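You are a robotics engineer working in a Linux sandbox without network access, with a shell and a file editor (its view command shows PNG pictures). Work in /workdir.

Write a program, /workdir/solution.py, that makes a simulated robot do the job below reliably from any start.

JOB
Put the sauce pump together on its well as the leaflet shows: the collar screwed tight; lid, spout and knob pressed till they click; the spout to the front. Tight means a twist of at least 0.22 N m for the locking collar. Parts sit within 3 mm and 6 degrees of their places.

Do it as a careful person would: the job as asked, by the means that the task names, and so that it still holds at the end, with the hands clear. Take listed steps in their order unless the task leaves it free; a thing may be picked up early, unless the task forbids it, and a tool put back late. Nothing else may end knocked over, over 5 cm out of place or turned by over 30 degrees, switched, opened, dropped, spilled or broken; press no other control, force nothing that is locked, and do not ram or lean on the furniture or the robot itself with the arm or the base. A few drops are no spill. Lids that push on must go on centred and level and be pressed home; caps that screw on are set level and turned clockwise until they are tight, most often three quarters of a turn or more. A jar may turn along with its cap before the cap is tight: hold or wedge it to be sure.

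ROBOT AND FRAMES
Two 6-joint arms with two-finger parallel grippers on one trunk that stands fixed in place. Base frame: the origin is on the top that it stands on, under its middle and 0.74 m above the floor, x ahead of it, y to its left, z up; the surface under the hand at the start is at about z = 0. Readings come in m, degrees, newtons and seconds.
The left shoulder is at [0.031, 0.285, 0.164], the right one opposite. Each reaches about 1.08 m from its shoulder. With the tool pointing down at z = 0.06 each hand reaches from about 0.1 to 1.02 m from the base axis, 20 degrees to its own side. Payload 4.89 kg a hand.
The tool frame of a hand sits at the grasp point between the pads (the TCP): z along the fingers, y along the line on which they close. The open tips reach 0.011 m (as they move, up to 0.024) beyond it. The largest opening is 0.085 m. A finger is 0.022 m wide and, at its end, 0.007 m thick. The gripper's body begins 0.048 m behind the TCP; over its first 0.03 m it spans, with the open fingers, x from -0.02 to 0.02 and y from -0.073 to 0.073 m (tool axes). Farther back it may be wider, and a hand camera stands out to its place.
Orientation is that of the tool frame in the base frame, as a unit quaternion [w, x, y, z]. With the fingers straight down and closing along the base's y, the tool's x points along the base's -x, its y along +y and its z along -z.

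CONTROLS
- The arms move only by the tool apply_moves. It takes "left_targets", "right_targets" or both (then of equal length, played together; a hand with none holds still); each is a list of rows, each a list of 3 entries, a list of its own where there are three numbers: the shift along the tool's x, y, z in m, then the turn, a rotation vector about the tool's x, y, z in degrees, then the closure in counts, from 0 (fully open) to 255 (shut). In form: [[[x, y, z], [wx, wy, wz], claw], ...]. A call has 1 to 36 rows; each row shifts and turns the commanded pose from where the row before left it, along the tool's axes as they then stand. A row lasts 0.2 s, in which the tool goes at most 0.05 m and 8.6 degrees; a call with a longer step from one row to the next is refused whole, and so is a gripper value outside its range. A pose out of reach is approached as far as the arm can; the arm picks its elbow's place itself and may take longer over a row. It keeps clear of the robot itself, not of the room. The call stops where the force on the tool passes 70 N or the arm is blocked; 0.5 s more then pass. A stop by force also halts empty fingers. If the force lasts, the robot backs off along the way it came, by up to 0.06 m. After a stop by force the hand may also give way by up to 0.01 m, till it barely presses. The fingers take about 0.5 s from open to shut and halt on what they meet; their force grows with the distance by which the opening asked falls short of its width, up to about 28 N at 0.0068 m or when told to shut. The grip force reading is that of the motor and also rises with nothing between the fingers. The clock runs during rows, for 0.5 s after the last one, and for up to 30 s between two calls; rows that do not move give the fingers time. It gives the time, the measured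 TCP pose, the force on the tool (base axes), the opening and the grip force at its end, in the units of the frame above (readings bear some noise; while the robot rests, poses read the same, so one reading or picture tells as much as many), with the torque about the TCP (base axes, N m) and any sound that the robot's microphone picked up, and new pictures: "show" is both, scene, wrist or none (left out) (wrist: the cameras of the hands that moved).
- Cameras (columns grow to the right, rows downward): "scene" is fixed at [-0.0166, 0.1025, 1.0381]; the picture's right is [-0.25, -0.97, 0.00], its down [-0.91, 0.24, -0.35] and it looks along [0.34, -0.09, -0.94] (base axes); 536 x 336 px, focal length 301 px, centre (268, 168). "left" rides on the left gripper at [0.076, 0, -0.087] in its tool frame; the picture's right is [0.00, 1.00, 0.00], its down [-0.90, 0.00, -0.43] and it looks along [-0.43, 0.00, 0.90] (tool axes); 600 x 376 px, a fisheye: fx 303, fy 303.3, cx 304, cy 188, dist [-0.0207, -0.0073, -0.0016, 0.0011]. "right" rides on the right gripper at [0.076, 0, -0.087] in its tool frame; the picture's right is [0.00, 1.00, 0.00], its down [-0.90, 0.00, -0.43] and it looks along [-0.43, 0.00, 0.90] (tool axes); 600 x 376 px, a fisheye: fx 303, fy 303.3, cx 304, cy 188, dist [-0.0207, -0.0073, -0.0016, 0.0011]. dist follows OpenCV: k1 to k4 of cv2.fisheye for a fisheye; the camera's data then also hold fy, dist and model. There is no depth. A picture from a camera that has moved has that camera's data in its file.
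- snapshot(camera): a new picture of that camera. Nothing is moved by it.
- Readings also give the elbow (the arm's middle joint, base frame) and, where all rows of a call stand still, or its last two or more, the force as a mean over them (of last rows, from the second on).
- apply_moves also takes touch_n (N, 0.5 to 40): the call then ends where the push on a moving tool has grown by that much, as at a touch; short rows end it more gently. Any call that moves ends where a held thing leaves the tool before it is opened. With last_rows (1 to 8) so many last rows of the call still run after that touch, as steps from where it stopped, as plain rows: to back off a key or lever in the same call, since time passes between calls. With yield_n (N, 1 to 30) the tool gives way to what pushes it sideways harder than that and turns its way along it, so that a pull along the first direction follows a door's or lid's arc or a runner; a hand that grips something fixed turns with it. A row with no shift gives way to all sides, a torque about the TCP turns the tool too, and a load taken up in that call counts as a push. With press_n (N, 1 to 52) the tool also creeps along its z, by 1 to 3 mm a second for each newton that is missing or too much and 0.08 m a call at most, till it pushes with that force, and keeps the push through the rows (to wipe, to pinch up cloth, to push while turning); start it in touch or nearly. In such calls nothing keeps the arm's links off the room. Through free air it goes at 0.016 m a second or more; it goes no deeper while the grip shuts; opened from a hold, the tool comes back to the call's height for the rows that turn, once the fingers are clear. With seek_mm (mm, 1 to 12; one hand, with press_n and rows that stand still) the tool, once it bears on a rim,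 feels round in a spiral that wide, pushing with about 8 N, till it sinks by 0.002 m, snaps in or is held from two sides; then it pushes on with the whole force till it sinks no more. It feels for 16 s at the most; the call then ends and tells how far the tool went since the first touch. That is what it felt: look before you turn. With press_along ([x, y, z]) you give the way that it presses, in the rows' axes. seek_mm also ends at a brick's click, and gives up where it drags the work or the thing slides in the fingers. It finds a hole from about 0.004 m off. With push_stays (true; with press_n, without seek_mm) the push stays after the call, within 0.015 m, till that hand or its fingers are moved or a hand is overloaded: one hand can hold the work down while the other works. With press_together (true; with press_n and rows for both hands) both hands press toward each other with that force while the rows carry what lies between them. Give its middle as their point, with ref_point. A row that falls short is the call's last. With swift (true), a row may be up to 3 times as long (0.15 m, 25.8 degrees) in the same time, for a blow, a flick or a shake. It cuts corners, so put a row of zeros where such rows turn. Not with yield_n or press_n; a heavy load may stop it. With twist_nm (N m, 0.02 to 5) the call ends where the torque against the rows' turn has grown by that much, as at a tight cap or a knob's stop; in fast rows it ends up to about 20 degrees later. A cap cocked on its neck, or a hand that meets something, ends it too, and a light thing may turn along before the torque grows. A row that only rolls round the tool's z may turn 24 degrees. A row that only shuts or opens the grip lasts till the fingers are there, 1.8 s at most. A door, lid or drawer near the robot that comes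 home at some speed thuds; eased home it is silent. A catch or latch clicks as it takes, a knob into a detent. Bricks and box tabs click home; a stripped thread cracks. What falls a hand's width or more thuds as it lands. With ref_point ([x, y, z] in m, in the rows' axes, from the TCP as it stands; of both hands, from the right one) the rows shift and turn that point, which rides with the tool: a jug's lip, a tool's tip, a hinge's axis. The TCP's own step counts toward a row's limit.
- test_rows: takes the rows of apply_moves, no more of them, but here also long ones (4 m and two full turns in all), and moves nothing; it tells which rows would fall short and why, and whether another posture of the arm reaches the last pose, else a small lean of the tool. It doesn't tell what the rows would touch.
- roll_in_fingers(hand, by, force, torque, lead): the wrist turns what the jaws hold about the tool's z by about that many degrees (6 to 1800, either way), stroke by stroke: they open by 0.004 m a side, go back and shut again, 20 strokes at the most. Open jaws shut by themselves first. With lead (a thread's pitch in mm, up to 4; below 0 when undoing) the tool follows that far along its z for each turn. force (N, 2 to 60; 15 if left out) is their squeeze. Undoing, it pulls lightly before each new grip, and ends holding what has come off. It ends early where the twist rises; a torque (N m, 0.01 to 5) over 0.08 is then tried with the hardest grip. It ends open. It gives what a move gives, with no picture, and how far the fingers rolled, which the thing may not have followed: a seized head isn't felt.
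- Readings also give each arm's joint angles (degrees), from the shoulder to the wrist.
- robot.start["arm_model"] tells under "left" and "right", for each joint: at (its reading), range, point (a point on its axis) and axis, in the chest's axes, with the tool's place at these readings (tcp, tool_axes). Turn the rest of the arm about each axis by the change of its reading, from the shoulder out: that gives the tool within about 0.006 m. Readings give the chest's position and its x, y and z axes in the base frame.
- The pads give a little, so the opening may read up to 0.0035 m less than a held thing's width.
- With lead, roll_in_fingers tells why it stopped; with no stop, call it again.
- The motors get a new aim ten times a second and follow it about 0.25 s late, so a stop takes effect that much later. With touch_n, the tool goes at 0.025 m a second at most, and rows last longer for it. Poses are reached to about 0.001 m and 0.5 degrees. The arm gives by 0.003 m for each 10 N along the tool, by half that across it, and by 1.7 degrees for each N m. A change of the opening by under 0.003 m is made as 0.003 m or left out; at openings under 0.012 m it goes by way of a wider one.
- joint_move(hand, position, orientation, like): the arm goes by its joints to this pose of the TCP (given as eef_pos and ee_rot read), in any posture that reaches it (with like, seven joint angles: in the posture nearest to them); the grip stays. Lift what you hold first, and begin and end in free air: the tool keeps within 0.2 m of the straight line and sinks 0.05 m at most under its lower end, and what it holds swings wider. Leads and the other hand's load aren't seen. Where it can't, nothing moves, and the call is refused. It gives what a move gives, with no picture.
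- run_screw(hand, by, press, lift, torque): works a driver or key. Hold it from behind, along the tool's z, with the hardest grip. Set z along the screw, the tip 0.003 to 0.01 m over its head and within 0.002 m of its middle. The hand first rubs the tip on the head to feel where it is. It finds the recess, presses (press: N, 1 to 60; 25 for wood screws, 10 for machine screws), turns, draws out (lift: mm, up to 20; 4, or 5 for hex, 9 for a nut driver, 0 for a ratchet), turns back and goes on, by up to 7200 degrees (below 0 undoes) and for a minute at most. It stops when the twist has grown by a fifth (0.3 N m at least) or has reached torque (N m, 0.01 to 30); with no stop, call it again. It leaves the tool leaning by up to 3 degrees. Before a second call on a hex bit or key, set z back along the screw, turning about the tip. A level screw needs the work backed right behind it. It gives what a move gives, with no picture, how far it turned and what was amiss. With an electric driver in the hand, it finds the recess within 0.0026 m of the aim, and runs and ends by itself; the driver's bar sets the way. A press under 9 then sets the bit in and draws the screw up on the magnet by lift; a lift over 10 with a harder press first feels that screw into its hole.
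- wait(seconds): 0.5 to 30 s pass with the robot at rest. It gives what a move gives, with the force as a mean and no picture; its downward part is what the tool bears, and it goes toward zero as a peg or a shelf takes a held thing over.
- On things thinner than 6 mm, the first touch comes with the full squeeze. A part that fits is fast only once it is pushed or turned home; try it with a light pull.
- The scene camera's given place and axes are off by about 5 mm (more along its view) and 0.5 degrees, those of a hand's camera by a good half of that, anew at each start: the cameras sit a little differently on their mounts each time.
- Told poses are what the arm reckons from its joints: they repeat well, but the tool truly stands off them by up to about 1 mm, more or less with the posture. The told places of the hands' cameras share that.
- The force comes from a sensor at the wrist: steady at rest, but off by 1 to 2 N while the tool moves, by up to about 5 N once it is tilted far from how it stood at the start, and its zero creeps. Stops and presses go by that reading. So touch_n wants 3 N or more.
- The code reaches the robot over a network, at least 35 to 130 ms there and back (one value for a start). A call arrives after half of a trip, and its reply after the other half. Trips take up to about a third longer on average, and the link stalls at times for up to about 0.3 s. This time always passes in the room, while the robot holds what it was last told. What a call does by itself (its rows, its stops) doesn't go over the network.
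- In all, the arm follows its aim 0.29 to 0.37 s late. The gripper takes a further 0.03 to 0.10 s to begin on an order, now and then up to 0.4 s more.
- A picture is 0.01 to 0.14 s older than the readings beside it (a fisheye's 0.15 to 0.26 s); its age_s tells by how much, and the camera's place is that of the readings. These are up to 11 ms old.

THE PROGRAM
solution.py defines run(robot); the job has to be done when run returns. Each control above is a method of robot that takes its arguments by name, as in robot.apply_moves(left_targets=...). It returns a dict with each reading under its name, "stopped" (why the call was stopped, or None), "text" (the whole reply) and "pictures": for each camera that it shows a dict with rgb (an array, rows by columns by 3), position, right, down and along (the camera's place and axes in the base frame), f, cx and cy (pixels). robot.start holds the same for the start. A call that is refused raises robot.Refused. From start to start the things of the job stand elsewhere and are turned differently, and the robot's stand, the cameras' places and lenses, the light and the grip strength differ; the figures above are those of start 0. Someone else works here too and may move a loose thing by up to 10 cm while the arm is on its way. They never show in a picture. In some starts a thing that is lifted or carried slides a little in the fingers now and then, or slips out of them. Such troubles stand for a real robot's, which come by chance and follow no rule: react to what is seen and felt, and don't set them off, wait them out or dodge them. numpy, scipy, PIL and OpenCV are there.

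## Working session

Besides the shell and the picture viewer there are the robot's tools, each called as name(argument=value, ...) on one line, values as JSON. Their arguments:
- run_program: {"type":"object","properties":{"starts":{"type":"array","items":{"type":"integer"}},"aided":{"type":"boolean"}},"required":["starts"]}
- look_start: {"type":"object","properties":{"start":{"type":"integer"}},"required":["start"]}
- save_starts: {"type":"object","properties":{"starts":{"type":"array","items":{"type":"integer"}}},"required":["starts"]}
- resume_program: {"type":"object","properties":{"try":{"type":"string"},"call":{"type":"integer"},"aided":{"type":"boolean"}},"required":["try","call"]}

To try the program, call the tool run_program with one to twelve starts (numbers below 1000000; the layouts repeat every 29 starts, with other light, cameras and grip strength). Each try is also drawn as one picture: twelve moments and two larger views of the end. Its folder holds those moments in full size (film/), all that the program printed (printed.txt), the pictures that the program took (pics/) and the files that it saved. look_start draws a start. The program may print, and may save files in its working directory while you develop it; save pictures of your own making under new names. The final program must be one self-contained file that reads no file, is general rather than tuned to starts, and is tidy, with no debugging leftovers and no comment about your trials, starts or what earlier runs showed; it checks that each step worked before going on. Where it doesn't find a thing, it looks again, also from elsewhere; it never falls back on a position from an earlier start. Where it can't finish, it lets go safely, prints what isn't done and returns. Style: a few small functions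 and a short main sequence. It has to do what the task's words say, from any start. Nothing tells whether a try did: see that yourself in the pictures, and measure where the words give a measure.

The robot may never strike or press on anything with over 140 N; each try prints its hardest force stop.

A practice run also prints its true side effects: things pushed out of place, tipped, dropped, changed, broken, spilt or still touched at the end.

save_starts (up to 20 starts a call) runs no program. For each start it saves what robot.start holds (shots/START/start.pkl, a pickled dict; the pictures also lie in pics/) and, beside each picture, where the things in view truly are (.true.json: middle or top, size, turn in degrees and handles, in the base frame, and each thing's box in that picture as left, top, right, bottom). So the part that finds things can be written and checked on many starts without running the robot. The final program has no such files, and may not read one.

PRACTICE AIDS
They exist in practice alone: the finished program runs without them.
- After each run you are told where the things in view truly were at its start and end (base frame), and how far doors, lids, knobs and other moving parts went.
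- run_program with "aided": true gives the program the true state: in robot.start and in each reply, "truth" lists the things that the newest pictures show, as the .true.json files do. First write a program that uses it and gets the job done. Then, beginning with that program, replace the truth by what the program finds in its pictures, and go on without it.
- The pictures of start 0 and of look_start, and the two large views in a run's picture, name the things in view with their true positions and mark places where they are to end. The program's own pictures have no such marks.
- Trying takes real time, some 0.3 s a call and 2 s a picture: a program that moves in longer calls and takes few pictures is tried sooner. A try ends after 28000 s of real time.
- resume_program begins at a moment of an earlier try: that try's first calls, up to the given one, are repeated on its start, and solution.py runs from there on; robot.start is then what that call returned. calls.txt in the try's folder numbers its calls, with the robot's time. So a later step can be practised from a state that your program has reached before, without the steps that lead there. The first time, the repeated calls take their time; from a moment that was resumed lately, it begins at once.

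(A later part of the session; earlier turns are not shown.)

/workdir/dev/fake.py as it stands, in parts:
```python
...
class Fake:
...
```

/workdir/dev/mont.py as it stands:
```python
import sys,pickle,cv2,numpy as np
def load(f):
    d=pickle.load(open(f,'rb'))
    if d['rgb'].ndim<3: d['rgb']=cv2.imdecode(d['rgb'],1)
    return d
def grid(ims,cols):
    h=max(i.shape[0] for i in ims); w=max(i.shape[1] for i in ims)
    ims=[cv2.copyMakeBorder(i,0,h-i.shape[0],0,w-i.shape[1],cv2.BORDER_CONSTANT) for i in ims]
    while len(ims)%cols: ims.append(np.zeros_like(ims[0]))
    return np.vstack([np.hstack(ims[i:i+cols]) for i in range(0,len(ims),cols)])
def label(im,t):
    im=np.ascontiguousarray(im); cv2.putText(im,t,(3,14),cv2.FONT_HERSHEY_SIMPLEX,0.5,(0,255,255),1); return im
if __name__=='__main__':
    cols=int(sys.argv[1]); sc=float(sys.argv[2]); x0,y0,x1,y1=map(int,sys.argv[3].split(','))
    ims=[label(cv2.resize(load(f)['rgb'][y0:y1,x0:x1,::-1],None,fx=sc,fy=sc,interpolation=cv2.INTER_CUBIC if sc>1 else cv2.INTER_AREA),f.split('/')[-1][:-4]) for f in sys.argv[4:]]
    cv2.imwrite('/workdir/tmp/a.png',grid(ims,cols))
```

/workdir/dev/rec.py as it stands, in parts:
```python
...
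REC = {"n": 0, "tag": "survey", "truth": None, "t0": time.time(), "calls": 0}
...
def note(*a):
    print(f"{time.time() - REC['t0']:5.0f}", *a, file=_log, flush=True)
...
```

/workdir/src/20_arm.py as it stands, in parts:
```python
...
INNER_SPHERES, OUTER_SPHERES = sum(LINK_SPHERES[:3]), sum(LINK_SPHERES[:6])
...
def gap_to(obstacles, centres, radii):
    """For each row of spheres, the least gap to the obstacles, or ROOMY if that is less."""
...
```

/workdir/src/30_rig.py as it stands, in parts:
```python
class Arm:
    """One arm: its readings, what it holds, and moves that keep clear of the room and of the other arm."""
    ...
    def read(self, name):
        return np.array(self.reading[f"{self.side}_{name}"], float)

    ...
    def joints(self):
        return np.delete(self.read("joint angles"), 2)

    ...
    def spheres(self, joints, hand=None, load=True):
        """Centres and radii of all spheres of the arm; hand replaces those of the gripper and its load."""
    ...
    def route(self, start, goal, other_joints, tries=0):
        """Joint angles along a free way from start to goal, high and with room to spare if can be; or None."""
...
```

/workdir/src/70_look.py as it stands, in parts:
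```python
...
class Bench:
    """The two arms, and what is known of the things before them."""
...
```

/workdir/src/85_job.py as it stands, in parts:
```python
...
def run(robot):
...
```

```bash
cd /workdir && for s in 2 4 10 14 15 16 17 18 20; do echo $s $(tail -1 runs/035_start$s/log.txt | cut -c1-60) $(stat -c %y runs/035_start$s/log.txt runs/035_start$s/v001_survey.pkl runs/035_start$s/film.png | cut -c12-19); done; awk '{ if ($1-p>100) print p, $0; p=$1}' runs/035_start16/log.txt | cut -c1-150 | head -20; awk '{ if ($1-p>100) print p, $0; p=$1}' runs/035_start14/log.txt | cut -c1-150 | head
```

```text
2 477 TROUBLE move_aside neither hand can take the ball 15:58:06 15:50:09 00:00:00
4 1613 best_fit 2 [308.7 -49.9 188. ] t0.0 y180 -> [309.2 -50 16:16:37 15:49:44 00:00:00
10 1739 best_fit 2 [257.8 99.9 188. ] t0.0 y180 -> [257.7 100 16:19:08 15:50:09 00:00:00
14 1850 TROUBLE free_hands there is no way to bring the barrel 16:20:36 15:49:46 00:00:00
15 1546 best_fit 2 [307.6 50.4 188. ] t0.0 y-180 -> [306.6 5 16:15:31 15:49:45 00:00:00
16 16789 TROUBLE locate the knob was not found 20:29:54 15:50:05 00:00:00
17 1529 best_fit 2 [307.9 150.6 188. ] t0.0 y180 -> [307.5 149 16:15:36 15:50:07 00:00:00
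18 1503 best_fit 2 [308. 50.3 188. ] t0.0 y-180 -> [308.8 4 16:15:33 15:50:30 00:00:00
20 1327 TROUBLE locate the spout was not found 16:11:52 15:49:45 00:00:00
1420  1706   #319 r {'right': 8} c 0 tcp [ 462.2 -389.2  366.7] F [ 0.6 -0.1  0.5] Tz -0.03 o 85.0 q6 -160.2 | 
1834  2482 search knob 0 0.0 None TRUE [ 139. -685.   13.] t0 y37.0 foot 0.0
2517  2957 search knob 0 0.0 None TRUE [ 139. -685.   13.] t0 y37.0 foot 0.0
3000  3403 search knob 0 0.0 None TRUE [ 139. -685.   13.] t0 y37.0 foot 0.0
3454  3875 search knob 0 0.0 None TRUE [ 139. -685.   13.] t0 y37.0 foot 0.0
3943  4364 search knob 0 0.0 None TRUE [ 139. -685.   13.] t0 y37.0 foot 0.0
4421  4839 search knob 0 0.0 None TRUE [ 139. -685.   13.] t0 y37.0 foot 0.0
4921  5358 search knob 0 0.0 None TRUE [ 139. -685.   13.] t0 y37.0 foot 0.0
5386  5815 search knob 0 0.0 None TRUE [ 139. -685.   13.] t0 y37.0 foot 0.0
5868  6289 search knob 0 0.0 None TRUE [ 139. -685.   13.] t0 y37.0 foot 0.0
6342  6730 search knob 0 0.0 None TRUE [ 139. -685.   13.] t0 y37.0 foot 0.0
6783  7200 search knob 0 0.0 None TRUE [ 139. -685.   13.] t0 y37.0 foot 0.0
7264  7719 search knob 0 0.0 None TRUE [ 139. -685.   13.] t0 y37.0 foot 0.0
7778  8154 search knob 0 0.0 None TRUE [ 139. -685.   13.] t0 y37.0 foot 0.0
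8190  8661 search knob 0 0.0 None TRUE [ 139. -685.   13.] t0 y37.0 foot 0.0
8713  9100 search knob 0 0.0 None TRUE [ 139. -685.   13.] t0 y37.0 foot 0.0
9153  9576 search knob 0 0.0 None TRUE [ 139. -685.   13.] t0 y37.0 foot 0.0
9637 10015 search knob 0 0.0 None TRUE [ 139. -685.   13.] t0 y37.0 foot 0.0
10063 10734 search knob 0 0.0 None TRUE [ 139. -685.   13.] t0 y37.0 foot 0.0
10801 11191 search knob 0 0.0 None TRUE [ 139. -685.   13.] t0 y37.0 foot 0.0
482   781   #64 l {'left_': 20} c 0 tcp [425.  593.9 366. ] F [ 0.1 -0.5  0. ] Tz -0.01 o 85.0 q6 -121.0 | 
888  1393 plan barrel None
```

```bash
cd /workdir && cat >> dev/rec.py <<'EOF'
_clr = Arm.clearance
def clearance(self, *a, **k):
    if time.time() - REC["t0"] > REC.get("limit", 2700): note("WATCHDOG"); raise RuntimeError("watchdog")
    return _clr(self, *a, **k)
Arm.clearance = clearance
EOF
grep -v "  view" runs/035_start14/log.txt | awk '/STATE lid/,0' | cut -c1-170 | head -50; cat dev/t26.py
```

```text
  482 STATE lid call 63 MB 406
  482 > fit_part barrel
  482 > locate see_barrel
  781   #64 l {'left_': 20} c 0 tcp [425.  593.9 366. ] F [ 0.1 -0.5  0. ] Tz -0.01 o 85.0 q6 -121.0 | 
  784   #65 r {'right': 11} c 0 tcp [ 83.4 187.9 145.3] F [ 0.7  0.  -0.3] Tz 0.03 o 85.0 q6 -16.2 | 
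  786 search barrel 1 0.5 [ 84.8 204.3  48.4] t0.0 y-1 TRUE [ 84. 206.  48.] t0 y106.0 foot 0.0
  806 plan barrel None
  806 > move_aside aside_barrel
  806 > locate see_barrel
  841   #67 l {'left_': 12} c 0 tcp [193.  618.2 583.6] F [ 0.3 -0.5  0. ] Tz 0.0 o 85.0 q6 -121.9 | 
  845   #68 r {'right': 16} c 0 tcp [ 66.5 222.  145.8] F [ 0.1  0.9 -0.1] Tz -0.02 o 85.0 q6 -57.2 | 
  856   #70 r {'right': 30} c 0 tcp [ 67.7 209.2 146.1] F [ 0.4  1.  -0.5] Tz -0.05 o 85.0 q6 101.9 | 
  858 search barrel 2 0.57 [ 84.3 205.8  46.9] t0.1 y-1 TRUE [ 84. 206.  48.] t0 y106.0 foot 0.0
  868 plan barrel None
  868 > locate see_barrel
  878   #72 r {'right': 11} c 0 tcp [ 96.9 184.6 144.3] F [-0.3  0.4 -0.2] Tz -0.02 o 85.0 q6 133.4 | 
  886   #74 r {'right': 28} c 0 tcp [ 83.9 187.2 144.7] F [ 0.9 -0.9  1.1] Tz 0.06 o 85.0 q6 -16.4 | 
  888 search barrel 2 0.59 [ 84.5 205.5  47.1] t0.1 y-1 TRUE [ 84. 206.  48.] t0 y106.0 foot 0.0
 1393 plan barrel None
 1393 TROUBLE move_aside neither hand can take the barrel
 1393 > fit_part barrel
 1393 > locate see_barrel
 1418   #76 r {'right': 16} c 0 tcp [ 66.6 223.1 144.3] F [ 0.7 -0.2  0.6] Tz -0.02 o 85.0 q6 -57.3 | 
 1427   #78 r {'right': 30} c 0 tcp [ 66.9 210.1 145.4] F [-0.4  0.8  0.3] Tz -0.03 o 85.0 q6 101.8 | 
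 1429 search barrel 2 0.58 [ 84.3 205.7  46.9] t0.1 y-1 TRUE [ 84. 206.  48.] t0 y106.0 foot 0.0
 1433 plan barrel None
 1433 > move_aside aside_barrel
 1433 > locate see_barrel
 1440   #80 r {'right': 11} c 0 tcp [ 97.1 184.8 143.8] F [-0.6 -0.2 -0.7] Tz -0.03 o 85.0 q6 133.5 | 
 1448   #82 r {'right': 29} c 0 tcp [ 83.9 186.6 145.4] F [ 0.5 -0.7  0.4] Tz 0.04 o 85.0 q6 -16.7 | 
 1450 search barrel 2 0.61 [ 84.2 205.7  47.4] t0.1 y-1 TRUE [ 84. 206.  48.] t0 y106.0 foot 0.0
 1473 plan barrel None
 1473 > locate see_barrel
 1496   #84 r {'right': 16} c 0 tcp [ 66.4 223.4 144. ] F [0.8 0.1 0.2] Tz -0.02 o 85.0 q6 -57.2 | 
 1505   #86 r {'right': 30} c 0 tcp [ 66.8 210.4 145.5] F [ 0.3  0.4 -0.5] Tz 0.0 o 85.0 q6 102.2 | 
 1507 search barrel 2 0.57 [ 84.2 205.8  47.1] t0.1 y-1 TRUE [ 84. 206.  48.] t0 y106.0 foot 0.0
 1508 plan barrel ('right', 'hand tilt', 15, 'held', '[ 19.6  -0.  106.1] t165.0 y149', 0.016)
 1511   #88 r {'right': 6} c 0 tcp [ 77.1 210.2 162.2] F [ 0.3  0.6 -0.6] Tz -0.03 o 85.0 q6 112.4 | 
 1513 still_there True TRUE [ 84. 206.  48.] t0 y106.0 foot 0.0
 1514   #90 r {'right': 3} c 82 tcp [ 77.1 210.2 162.2] F [ 0.3  0.7 -0.4] Tz -0.03 o 58.1 q6 112.4 | 
 1516   #91 r {'right': 3} c 82 tcp [ 77.1 210.3 162.1] F [ 0.5  0.7 -0.5] Tz -0.04 o 58.1 q6 112.9 | 
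 1519   #92 r {'right': 13, 'touch': 6} c 82 tcp [ 76.5 210.3 107.7] F [0.3 0.4 0.3] Tz -0.01 o 58.1 q6 113.0 | 
 1521   #93 r {'right': 3} c 255 tcp [ 76.4 210.1 108. ] F [ 0.2 -0.5 -0.2] Tz 0.0 o 42.0 q6 112.9 | 
 1524   #94 r {'right': 8} c 255 tcp [ 75.9 210.8 162.9] F [ 0.6  0.5 -1.8] Tz -0.05 o 42.0 q6 112.9 | 
 1601 TROUBLE move_aside there is no way to bring the barrel to its place
 1633   #95 r {'right': 8} c 255 tcp [ 75.9 210.9 196.2] F [ 0.6  0.3 -2. ] Tz -0.01 o 42.0 q6 112.9 | 
 1666 TROUBLE free_hands there is no way to bring the barrel to its place
 1698   #96 r {'right': 6} c 255 tcp [ 75.9 211.  196.2] F [ 0.6  0.4 -1.9] Tz -0.02 o 42.0 q6 112.9 | 
 1728 TROUBLE free_hands there is no way to bring the barrel to its place
 1757   #97 r {'right': 6} c 255 tcp [ 75.9 211.  196.1] F [ 0.6  0.3 -2. ] Tz -0.01 o 42.0 q6 112.9 | 
# offline planner feasibility on the found layouts
exec(open('/workdir/dev/off.py').read())
from fake import Fake
G=globals()
for s in sys.argv[1:]:
    P,table=pickle.load(open(f'/workdir/tmp/found{s}.pkl','rb'))
    r=Fake(int(s),G); b=Bench(r); b.table=table
    back, side = np.maximum(table[1] + (0.01, 0.08), (0.67, 0.62))
    b.obstacles["walls"] = [block(shift(back + 0.5), 0.5, 2, 2), block(shift(y=side + 0.5), 2, 0.5, 2)]
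    for n,p in P.items(): b.note(n,p)
    w=P['well']; b.note('well',shift(*w[:2,3]))
    out=[]
    def do(name,targets,tag):
        t=time.time(); inw=inside_well(KINDS[name].centre(b.places[name]),b.places); h=.11 if inw else .055
        pl=plan_grip(b,name,targets,h)
        if pl is None: out.append(f'{tag}:NONE'); return None
        arm,tool,spare=pl; place=b.places[name]; room=grip_room(arm,name,place,tool[None],spare)[0]
        ease=room_for(arm,[tool[None]],KINDS[name].width+spare,(name,'table'))[0]
        assert arm.travel(shift(z=h)@tool,[tool]); arm.open_to(KINDS[name].width); arm.part,arm.held=name,inverse(tool)@place; b.forget(name)
        hh=.04 if 'aside' in tag else stack_top(b)+.014-STEPS[name].brought
        for put in put_options(arm,name,arm.held,targets)[:6]:
            if arm.travel(shift(z=hh)@put,[put,put@shift(z=-.08)]): break
        else: out.append(f'{tag}:NOPUT'); arm.part=None; return None
        res=put@arm.held; arm.part=None; arm.glide(put@shift(z=-.08)); arm.open_to(WIDEST)
        out.append(f'{tag}:{arm.side[0]}{180-tilt_of(tool):.0f}/{180-tilt_of(put):.0f}'+(f' e{ease*1000:.0f}' if ease<.008 else '')+(f' r{room*1000:.1f}' if spare<.01 else '')+(f' {time.time()-t:.0f}s' if time.time()-t>5 else ''))
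        return res
    for name in STEPS:
        if name in b.places and inside_well(KINDS[name].centre(b.places[name]),b.places):
            res=do(name,free_places(b,name),'aside_'+name)
            if res is not None: b.note(name,res)
    for name,st in STEPS.items():
        if name in b.places: do(name,on_well(b,st.brought)@(YAWS[::6] if name=='lid' else YAWS),name)
        else: out.append(name+':?')
        b.note(name,on_well(b,st.seat)); b.fitted.append(name)
    print(s,' '.join(out),flush=True)
```

View /workdir/runs/035_start14/film.png

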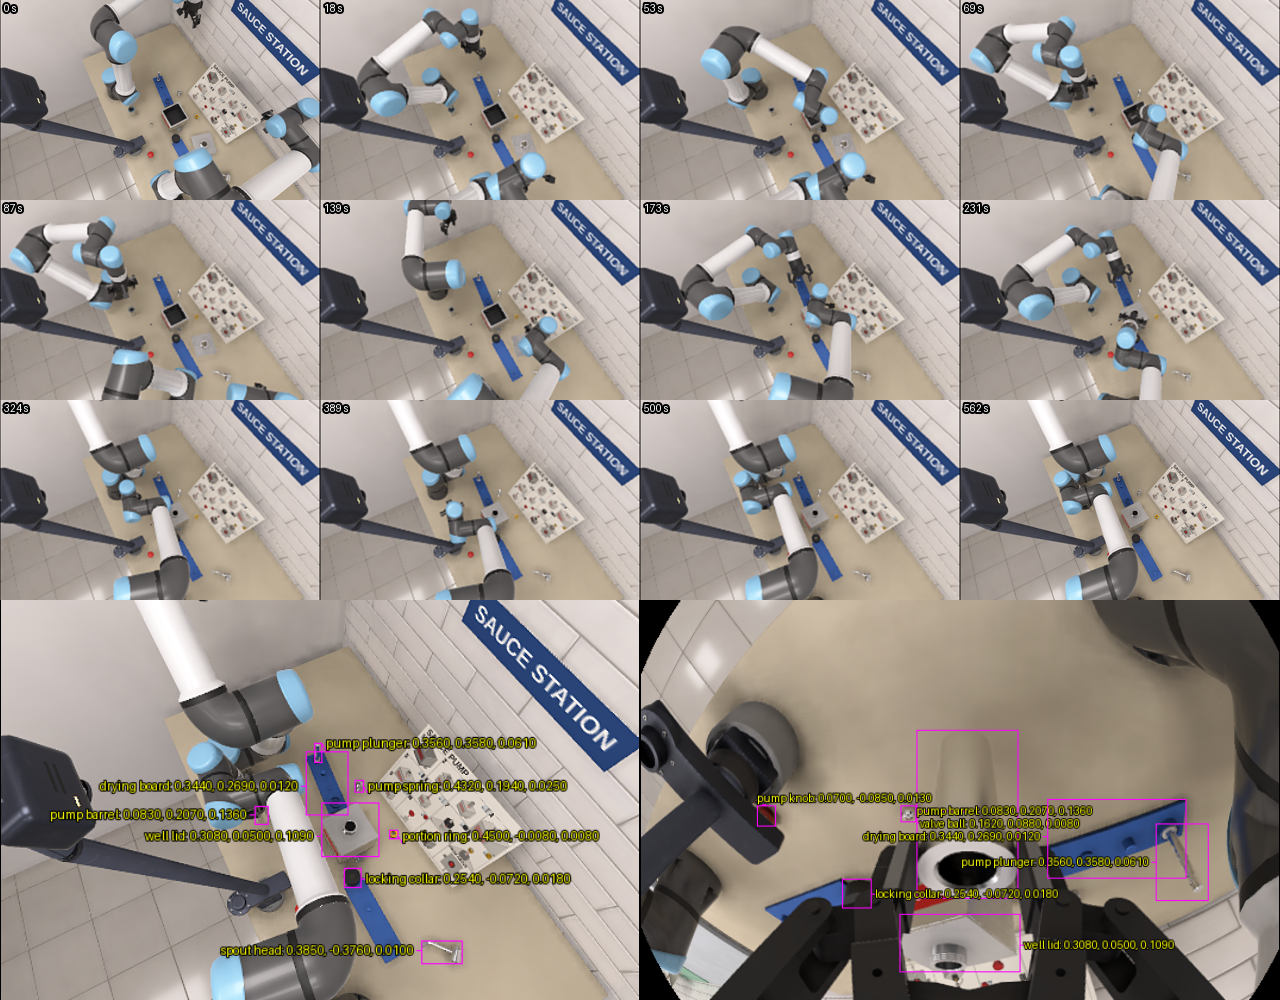

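```bash
cd /workdir && cat dev/fake.py; cat > dev/t44.py <<'EOF'
exec(open('/workdir/dev/off.py').read())
from fake import Fake
def bench_from(run,label):
    st=pickle.load(open(f'/workdir/runs/{run}/state_{label}.pkl','rb')); s=int(run.split('start')[1])%29
    r=Fake(s,globals()); b=Bench(r)
    b.places.update(st['places']); b.obstacles.update(st['obstacles']); b.table=st['table']; b.fitted[:]=st['fitted']
    for a,x in zip(b.arms,st['arms']): r.q[a.side]=np.array(x[5])
    b.arms[0].reading.update(r.reading()); return b,r
if __name__=='__main__':
    b,r=bench_from(sys.argv[1],sys.argv[2])
    for a in b.arms:
        print(a.side,a.joints)
        J=np.array([[s,0,60,60,90,0] for s in range(-130,61,5)],float)
        c,rad=a.spheres(J); known=[p for n,ps in b.obstacles.items() for p in ps]
        print(dict(zip(J[:,0].astype(int).tolist(),(1000*gap_to(known,c[:,4:INNER_SPHERES],rad[4:INNER_SPHERES])).round().astype(int).tolist())))
    a=b.arms[1]
    import cProfile,pstats
    goal=a.joints.copy(); goal[0]=-100
    cProfile.run('t=time.time(); print(a.route(a.joints,goal,a.other.joints,tries=30) is None, time.time()-t)','/tmp/prof'); pstats.Stats('/tmp/prof').sort_stats('cumtime').print_stats(12)
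EOF
```

```text
import pickle,sys,os,runpy,numpy as np
from scipy.spatial.transform import Rotation
class Fake:
    class Refused(Exception): pass
    def __init__(s,start,G):
        s.G=G; s.start=pickle.load(open(f'/workdir/shots/{start}/start.pkl','rb')); s.st=dict(s.start); s.calls=0
        s.T={h:G['pose'](Rotation.from_quat(np.roll(s.st[h+'_ee_rot'],-1)).as_matrix(),s.st[h+'_eef_pos']) for h in('left','right')}
    def rep(s):
        for h,T in s.T.items():
            s.st[h+'_eef_pos']=T[:3,3].tolist(); s.st[h+'_ee_rot']=np.roll(Rotation.from_matrix(T[:3,:3]).as_quat(),1).tolist()
            q=s.G['joints_for'](h,T)
            assert not np.isnan(q).any()
            s.st[h+'_joint angles']=np.insert(q,2,0).tolist()
        s.calls+=1; s.st['text']=''
        return dict(s.st)
    def apply_moves(s,left_targets=(),right_targets=(),**k):
        for h,rows in(('left',left_targets),('right',right_targets)):
            assert len(rows)<=36
            for d,w,c in rows:
                assert np.linalg.norm(d)<=.05 and (np.linalg.norm(w)<=8.6 or abs(w[0])+abs(w[1])==0)
                s.T[h]=s.T[h]@s.G['shift'](*d)@s.G['turn'](np.array(w),1); s.st['time']+=.2
                s.st[h+'_opening']=.085*(1-c/255)
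        s.st['time']+=.5
        return s.rep()
    def wait(s,seconds): return s.rep()
    def snapshot(s,camera):
        r=s.rep(); r['truth']=[]; p=dict(s.start['pictures'][camera]); C=s.T[camera]@s.G['CAMERA']
        p.update(position=C[:3,3],right=C[:3,0],down=C[:3,1],along=C[:3,2]); r['pictures']={camera:p}; return r
if __name__=='__main__':
    for st in sys.argv[1:]:
        d=f'/workdir/tmp/fake_start{st}'; os.makedirs(d,exist_ok=True); os.chdir(d)
        G={}; exec(compile(open('/workdir/solution.py').read(),'/workdir/solution.py','exec'),G)
        r=Fake(int(st),G); G['run'](r); print('start',st,'time',round(r.st['time']),'calls',r.calls)
```

```bash
cd /workdir; ls; wc -l src/*.py; cat src/10_math.py src/20_arm.py src/30_rig.py
```

```text
dev
pics
runs
shots
solution.py
src
start0
tmp
   81 src/10_math.py
  110 src/20_arm.py
  181 src/30_rig.py
   97 src/40_view.py
  210 src/50_shape.py
   59 src/60_parts.py
  149 src/65_find.py
  197 src/70_look.py
  109 src/75_plan.py
  147 src/80_handle.py
  223 src/85_job.py
 1563 total
import collections
import contextlib
import functools
import itertools

import cv2
import numpy as np
from scipy.ndimage import distance_transform_edt
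from scipy.spatial.transform import Rotation

X, Y, Z = np.eye(3)
SIDES = ("left", "right")


class Trouble(Exception):
    """A step did not go as planned."""


# ---------------------------------------------------------------- poses (4 x 4 matrices)

def pose(rotation=np.eye(3), position=(0, 0, 0)):
    result = np.eye(4)
    result[:3, :3], result[:3, 3] = rotation, position
    return result


def shift(x=0.0, y=0.0, z=0.0):
    return pose(position=(x, y, z))


def turn(axis, degrees):
    return pose(Rotation.from_rotvec(np.multiply(axis, degrees), degrees=True).as_matrix())


def nudge(step):
    """The pose of a shift (m) and a rotation vector (radians)."""
    return pose(cv2.Rodrigues(np.asarray(step[3:], float))[0], step[:3])


def inverse(frame):
    return pose(frame[:3, :3].T, -frame[:3, :3].T @ frame[:3, 3])


def mapped(frame, points):
    return points @ np.swapaxes(frame[..., :3, :3], -1, -2) + frame[..., None, :3, 3]


def length(vectors):
    return np.sqrt(dot(vectors, vectors))


def dot(a, b):
    return np.einsum("...i,...i->...", a, b)


def unit(vectors):
    return vectors / np.maximum(length(vectors), 1e-12)[..., None]


def rotation_between(a, b):
    """The rotation vector (degrees, in a's axes) that turns pose a to pose b."""
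    return Rotation.from_matrix(a[:3, :3].T @ b[:3, :3]).as_rotvec(degrees=True)


def tilt_of(frame):
    return np.degrees(np.arccos(np.clip(frame[2, 2], -1, 1)))


def yaw_of(frame):
    return np.degrees(np.arctan2(frame[1, 0], frame[0, 0]))


def line(a, b, step=0.04, angle=7.0):
    """Poses on the straight way from a (left out) to b."""
    offset, rotation = b[:3, 3] - a[:3, 3], rotation_between(a, b)
    count = int(max(1, np.ceil(length(offset) / step), np.ceil(length(rotation) / angle)))
    return [shift(*offset * part) @ a @ turn(rotation, part) for part in np.arange(1, count + 1) / count]


DOWN = turn(Y, 180)
YAWS = np.array([turn(Z, yaw) for yaw in range(0, 360, 15)])


# ---------------------------------------------------------------- the arms and what they must keep clear of

MIRROR = {"right": np.ones(4), "left": np.array([1.0, -1, 1, 1])}
SHOULDER = np.array([0.06, -0.42, 0.164])
UPPER_ARM, FOREARM, WRIST_SIDE, WRIST_LINK, HAND = 0.425, 0.392, 0.134, 0.1, 0.242
JOINT_RANGE = np.array([[-165, -90, 10, -60, 14, -168], [165, 105, 160, 268, 166, 168]])
WIDEST, ROOMY = 0.085, 0.025


def joints_for(side, tools):
    """Joint angles (degrees) for tool poses, NaN where they are out of reach. The left arm mirrors the right."""
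    tools = np.asarray(tools) * np.outer(MIRROR[side], MIRROR[side])
    tool_x, tool_z = tools[..., :3, 0], tools[..., :3, 2]
    wrist = tools[..., :3, 3] - HAND * tool_z - SHOULDER
    with np.errstate(invalid="ignore", divide="ignore"):
        swing = np.arctan2(wrist[..., 1], wrist[..., 0]) - np.arcsin(WRIST_SIDE / length(wrist[..., :2]))
        ahead = np.stack([np.cos(swing), np.sin(swing), 0 * swing], -1)
        aside = np.cross(Z, ahead)
        link = unit(np.cross(tool_z, aside))
        forward, upward = dot(wrist - WRIST_LINK * link, ahead), (wrist - WRIST_LINK * link)[..., 2]
        elbow = np.arccos((forward ** 2 + upward ** 2 - UPPER_ARM ** 2 - FOREARM ** 2) / (2 * UPPER_ARM * FOREARM))
        lift = np.arctan2(forward, upward) - np.arctan2(FOREARM * np.sin(elbow), UPPER_ARM + FOREARM * np.cos(elbow))
        pitch = lift + elbow + np.arctan2(link[..., 2], dot(link, ahead))
        roll = np.arctan2(dot(np.cross(-link, tool_x), tool_z), dot(-link, tool_x))
        angles = np.degrees(np.stack([swing, lift, elbow, pitch, np.arccos(dot(tool_z, aside)), roll], -1))
        within = ((angles >= JOINT_RANGE[0]) & (angles <= JOINT_RANGE[1])).all(-1, keepdims=True)
    return np.where(within, angles, np.nan)


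def posture(side, joints):
    """Tool poses and the centres of the spheres that wrap the arm's links, for rows of joint angles."""
    swing, lift, elbow, pitch, bend, roll = np.radians(np.atleast_2d(joints)).T[..., None]
    ahead = np.cos(swing) * X + np.sin(swing) * Y
    aside = np.cross(Z, ahead)
    upper, fore, link = (np.sin(a) * ahead + np.cos(a) * Z for a in (lift, lift + elbow, lift + elbow - pitch + np.pi / 2))
    tool_z = np.cos(bend) * aside + np.sin(bend) * np.cross(aside, link)
    tool_x = -np.cos(roll) * link - np.sin(roll) * np.cross(tool_z, link)
    base = SHOULDER + 0 * ahead
    knee = base + UPPER_ARM * upper
    first = knee + FOREARM * fore
    second = first + WRIST_SIDE * aside
    third = second + WRIST_LINK * link
    ends = [(base - 0.12 * Z, base + 0.02 * Z), (base, base + 0.16 * aside), (base + 0.138 * aside, knee + 0.138 * aside),
            (knee + 0.16 * aside, knee), (knee, first), (first - 0.015 * aside, second),
            (second - 0.02 * link, third), (third - 0.02 * tool_z, third + 0.11 * tool_z)]
    centres = np.concatenate([np.linspace(a, b, count, axis=1) for (a, b), count in zip(ends, LINK_SPHERES)], 1)
    tools = np.tile(np.eye(4), (len(base), 1, 1))
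    tools[:, :3] = np.stack([tool_x, np.cross(tool_z, tool_x), tool_z, third + HAND * tool_z], -1)
    return tools * np.outer(MIRROR[side], MIRROR[side]), centres * MIRROR[side][:3]


LINK_SPHERES = (4, 6, 11, 5, 10, 5, 4, 5)
LINK_RADII = np.repeat((0.072, 0.066, 0.086, 0.07, 0.056, 0.05, 0.05, 0.046), LINK_SPHERES)
INNER_SPHERES, OUTER_SPHERES = sum(LINK_SPHERES[:3]), sum(LINK_SPHERES[:6])


def tip_reach(opening):
    """How far the finger tips stand out beyond the TCP."""
    return np.sqrt(0.0575 ** 2 - (opening / 2 - 0.0057) ** 2) - 0.033


def hand_spheres(opening):
    """Spheres (x, y, z, radius in the tool frame) that wrap the fingers, their links, the palm and, last, what is bolted on."""
    half, tip = opening / 2, tip_reach(opening)
    crank = np.radians(33) - np.arcsin((half - 0.0057) / 0.0575)
    knuckle = (0.0306 + 0.032 * np.cos(crank), 0.032 * np.sin(crank) - 0.083)
    chains = [((half + 0.0035, tip - 0.0035), (half + 0.0035, tip - 0.0035), 1, 0.0035, (-0.008, 0, 0.008)),
              ((half + 0.0068, tip - 0.012), (half + 0.0068, tip - 0.034), 4, 0.0068, (-0.0055, 0.0055)),
              ((half + 0.009, tip - 0.043), (0.018, -0.06), 3, 0.008, (-0.01, 0.01)),
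              ((half + 0.026, tip - 0.0485), knuckle, 8, 0.006, (-0.0095, 0.0095)),
              ((0.007, -0.066), (0.028, -0.082), 2, 0.018, (0,))]
    gripper = [(x, side * y, z, radius) for first, last, count, radius, offsets in chains
               for y, z in np.linspace(first, last, count) for x in offsets for side in (1, -1)]
    return np.array(gripper + [(0, 0, -0.1, 0.03), (0.083, 0, -0.1, 0.025), (0.052, 0, -0.116, 0.016), (-0.043, 0, -0.099, 0.02)])


def block(frame, half_x, half_y, half_z, corner=0.0):
    """An obstacle: a box round the frame's origin, its upright edges rounded by corner."""
    return inverse(frame), np.array([half_x - corner, half_y - corner]), half_z, corner


def distance_to(obstacle, points):
    to_local, half, half_z, corner = obstacle
    local = np.abs(points @ to_local[:3, :3].T + to_local[:3, 3])
    flat = local[..., :2] - half
    both = np.stack([length(np.maximum(flat, 0)) + np.minimum(flat.max(-1), 0) - corner, local[..., 2] - half_z], -1)
    return length(np.maximum(both, 0)) + np.minimum(both.max(-1), 0)


def gap_to(obstacles, centres, radii):
    """For each row of spheres, the least gap to the obstacles, or ROOMY if that is less."""
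    gaps, middle = np.full(len(centres), ROOMY), centres.mean(0)
    reach = length(centres - middle).max(0) + radii + ROOMY
    for obstacle in obstacles:
        near = distance_to(obstacle, middle) < reach
        if near.any():
            gaps = np.minimum(gaps, (distance_to(obstacle, centres[:, near]) - radii[near]).min(-1))
    return gaps


def gap_between(centres, radii, other_centres, other_radii):
    square = dot(centres, centres)[..., None] + dot(other_centres, other_centres)[..., None, :]
    square = square - 2 * centres @ np.swapaxes(other_centres, -1, -2)
    return (np.sqrt(np.maximum(square, 0)) - radii[:, None] - other_radii).min((-1, -2))


MAST = [block(shift(z=0.05), 0.055, 0.055, 0.06, 0.055), block(shift(-0.035, 0, 0.12), 0.1, 0.028, 0.025),
        block(shift(-0.078, 0, 0.46) @ turn(Y, -13), 0.035, 0.035, 0.37, 0.035), block(shift(-0.12, 0, 0.89), 0.09, 0.1, 0.1)]


class Arm:
    """One arm: its readings, what it holds, and moves that keep clear of the room and of the other arm."""

    def __init__(self, robot, side, reading, obstacles):
        self.robot, self.side, self.reading, self.obstacles = robot, side, reading, obstacles
        self.other, self.claw, self.clicked, self.popped = None, 0, False, False
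        self.part, self.held = None, None
        self.mount, self.offset = np.eye(4), np.eye(4)

    def read(self, name):
        return np.array(self.reading[f"{self.side}_{name}"], float)

    @property
    def tool(self):
        return self.offset @ pose(Rotation.from_quat(np.roll(self.read("ee_rot"), -1)).as_matrix(), self.read("eef_pos"))

    @property
    def joints(self):
        return np.delete(self.read("joint angles"), 2)

    @property
    def roll(self):
        """The angle of the last joint about the tool's z."""
        return self.joints[5] * MIRROR[self.side][1]

    @property
    def opening(self):
        return float(np.clip(self.read("opening"), 0, WIDEST))

    def spheres(self, joints, hand=None, load=True):
        """Centres and radii of all spheres of the arm; hand replaces those of the gripper and its load."""
        if hand is None:
            hand = hand_spheres(self.opening)
            if load and self.part:
                wrap = KINDS[self.part].spheres
                hand = np.vstack([hand, np.c_[mapped(self.held, wrap[:, :3]), wrap[:, 3]]])
        tools, links = posture(self.side, joints)
        return np.concatenate([links, mapped(tools, hand[:, :3])], 1), np.r_[LINK_RADII, hand[:, 3]]

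    def clearance(self, joints, hand=None, ignore=()):
        """For each row of joint angles, the least gap to the room and the arm itself; -1 if out of reach."""
        joints = np.atleast_2d(joints)
        gaps, valid = np.full(len(joints), -1.0), ~np.isnan(joints[:, 0])
        if valid.any():
            centres, radii = self.spheres(joints[valid], hand)
            other_base = block(shift(*SHOULDER * MIRROR[self.other.side][:3] - 0.04 * Z), 0.08, 0.08, 0.13, 0.08)
            known = [part for name, parts in self.obstacles.items() if name not in ignore for part in parts]
            inner, forearm = slice(INNER_SPHERES), slice(INNER_SPHERES, OUTER_SPHERES - 5)
            outer, gripper, moving = slice(OUTER_SPHERES, None), slice(len(LINK_RADII), None), slice(LINK_SPHERES[0], None)
            gaps[valid] = np.min([gap_between(centres[:, outer], radii[outer], centres[:, inner], radii[inner]),
                                  gap_between(centres[:, gripper], radii[gripper], centres[:, forearm], radii[forearm]),
                                  gap_to([*MAST, other_base, *known], centres[:, moving], radii[moving])], 0)
        return gaps

    def gap_to_other(self, joints, other_joints):
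        return gap_between(*self.spheres(joints), *self.other.spheres(other_joints)) - 0.012

    def detours(self, start, goal, tries):
        """Ways (rows of joint angles) from start to goal: the straight one, higher ones, then some by chance."""
        def raised(joints, height):
            tool = posture(self.side, joints)[0][0]
            return joints_for(self.side, shift(z=max(height - tool[2, 3], 0.03)) @ tool)

        rng, options = np.random.default_rng(0), [[]]
        for height in (0.2, 0.28, 0.36, 0.46):
            options += [[raised(start, height)], [raised(goal, height)], [raised(start, height), raised(goal, height)]]
        for _ in range(tries):
            middle = np.clip((start + goal) / 2 + rng.normal(size=6) * (30, 20, 25, 20, 10, 40), *JOINT_RANGE)
            options += [[middle], [raised(start, 0.3), middle, raised(goal, 0.3)]]
        for corners in ([start, *vias, goal] for vias in options if not np.isnan(vias).any()):
            yield np.vstack([np.linspace(a, b, 2 + int(np.abs((b - a) / (1.5, 1.5, 2, 3, 3, 6)).max()))
                             for a, b in zip(corners, corners[1:])])

    def route(self, start, goal, other_joints, tries=0):
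        """Joint angles along a free way from start to goal, high and with room to spare if can be; or None."""
        best, best_grade = None, 0
        for count, path in enumerate(self.detours(start, goal, tries)):
            if best_grade == 4 or (best_grade and count > 12):
                break
            gaps = np.minimum(self.clearance(path), self.gap_to_other(path, other_joints))
            hand = self.spheres(path)[0][:, len(LINK_RADII):]
            lows, away = hand[..., 2].min(1), hand.mean(1)[:, None] - hand.mean(1)[[0, -1]]
            needed = (gaps[[0, -1]] - 0.002 + 0.1 * length(away)).min(1)
            high = (lows > np.minimum((lows[[0, -1]] - 0.02 + 1.5 * length(away[..., :2])).min(1), 0.125)).all()
            grade = (gaps >= np.minimum(needed, 0.006)).all() * (1 + 2 * high + (gaps >= np.minimum(needed, 0.018)).all())
            if grade > best_grade:
                best, best_grade = path, grade
        return best

    def call(self, control, **arguments):
        reply = getattr(self.robot, control)(**arguments)
        self.reading.update(reply)
        sounds = reply["text"].partition("heard")[2]
        self.clicked |= "snap" in sounds or "click" in sounds
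        self.popped |= "pop" in sounds
        return reply

    def rows(self, rows, **options):
        return self.call("apply_moves", **{f"{self.side}_targets": rows}, **options)

    def still(self, count):
        return [[[0, 0, 0], [0, 0, 0], self.claw]] * count

    def open_to(self, opening):
        self.claw = int(np.clip(255 * (1 - opening / WIDEST), 0, 255))
        self.rows(self.still(3))

    def follow(self, poses, rest=0, **options):
        """Move through the poses; returns the reply of the last call."""
        poses = [self.tool] + list(poses)
        rows = [[(inverse(a) @ b)[:3, 3].tolist(), rotation_between(a, b).tolist(), self.claw] for a, b in zip(poses, poses[1:])]
        rows += self.still(rest)
        for first in range(0, len(rows), 36):
            reply = self.rows(rows[first:first + 36], **options)
            if reply["stopped"]:
                break
        return reply

    def glide(self, goal, step=0.015, **options):
        """Move straight to goal."""
        return self.follow(line(self.tool, goal, step), rest=2, **options)

    def rise(self, height, step=0.015, **options):
        """Move straight up, or down if height is below 0."""
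        return self.glide(shift(z=height) @ self.tool, step, **options)

    def roll_to(self, angle, lead=0.0, **options):
        """Turn the hand about its own axis, going along it by lead for each full turn."""
        by = angle - self.roll
        count = 1 + int(abs(by) / (8 if lead else 15))
        return self.rows([[[0, 0, lead * by / count / 360], [0, 0, by / count], self.claw]] * count + self.still(2), **options)

    def run_path(self, path, goal=None):
        tools = list(posture(self.side, path)[0])
        poses = [self.tool]
        for tool, after in zip(tools[1:-1], tools[2:]):
            if len(line(poses[-1], after)) > 1:
                poses += line(poses[-1], tool)
        poses += line(poses[-1], tools[-1] if goal is None else goal)
        reply = self.follow(poses[1:], rest=2)
        if reply["stopped"] or length(self.tool[:3, 3] - poses[-1][:3, 3]) > 0.01:
            raise Trouble(f"the {self.side} arm did not get through: {reply['stopped']}")

    def way_to(self, goal, then=()):
        """The paths of the other arm (None if it may stay) and of this one to goal, with room for the poses in then."""
        wanted = joints_for(self.side, [goal, *then])
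        if np.isnan(wanted[0, 0]):
            return None
        wanted = wanted[~np.isnan(wanted[:, 0])]
        parks = sorted(PARKS, key=lambda park: np.abs((park - self.other.joints) * (3, 1, 1, 0, 0, 0)).sum())
        attempts = 0
        for park in [None] + parks * (self.other.part is None):
            there = self.other.joints if park is None else np.r_[park[:5], self.other.joints[5]]
            if self.gap_to_other(wanted, there).min() < 0.008:
                continue
            if park is not None and min(self.other.clearance(there), self.gap_to_other(self.joints, there)) < 0.008:
                continue
            aside = None if park is None else self.other.route(self.other.joints, there, self.joints, tries=10)
            path = self.route(self.joints, wanted[0], there, tries=10 + 10 * attempts) if park is None or aside is not None else None
            if path is not None:
                return aside, path
            attempts += 1
            if attempts > 6:
                break
        return None

    def travel(self, goal, then=()):
        """Go to goal, the other arm making room first if need be. False if there is no free way."""
        way = self.way_to(goal, then)
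        if way is None:
            return False
        if way[0] is not None:
            self.other.run_path(way[0])
        self.run_path(way[1], goal)
        return True


PARKS = [np.array([swing, lift, elbow, lift + elbow, 90, 0]) for swing in range(-90, 61, 15)
         for lift, elbow in ((-15, 100), (-25, 70), (-45, 115), (15, 65))]
```

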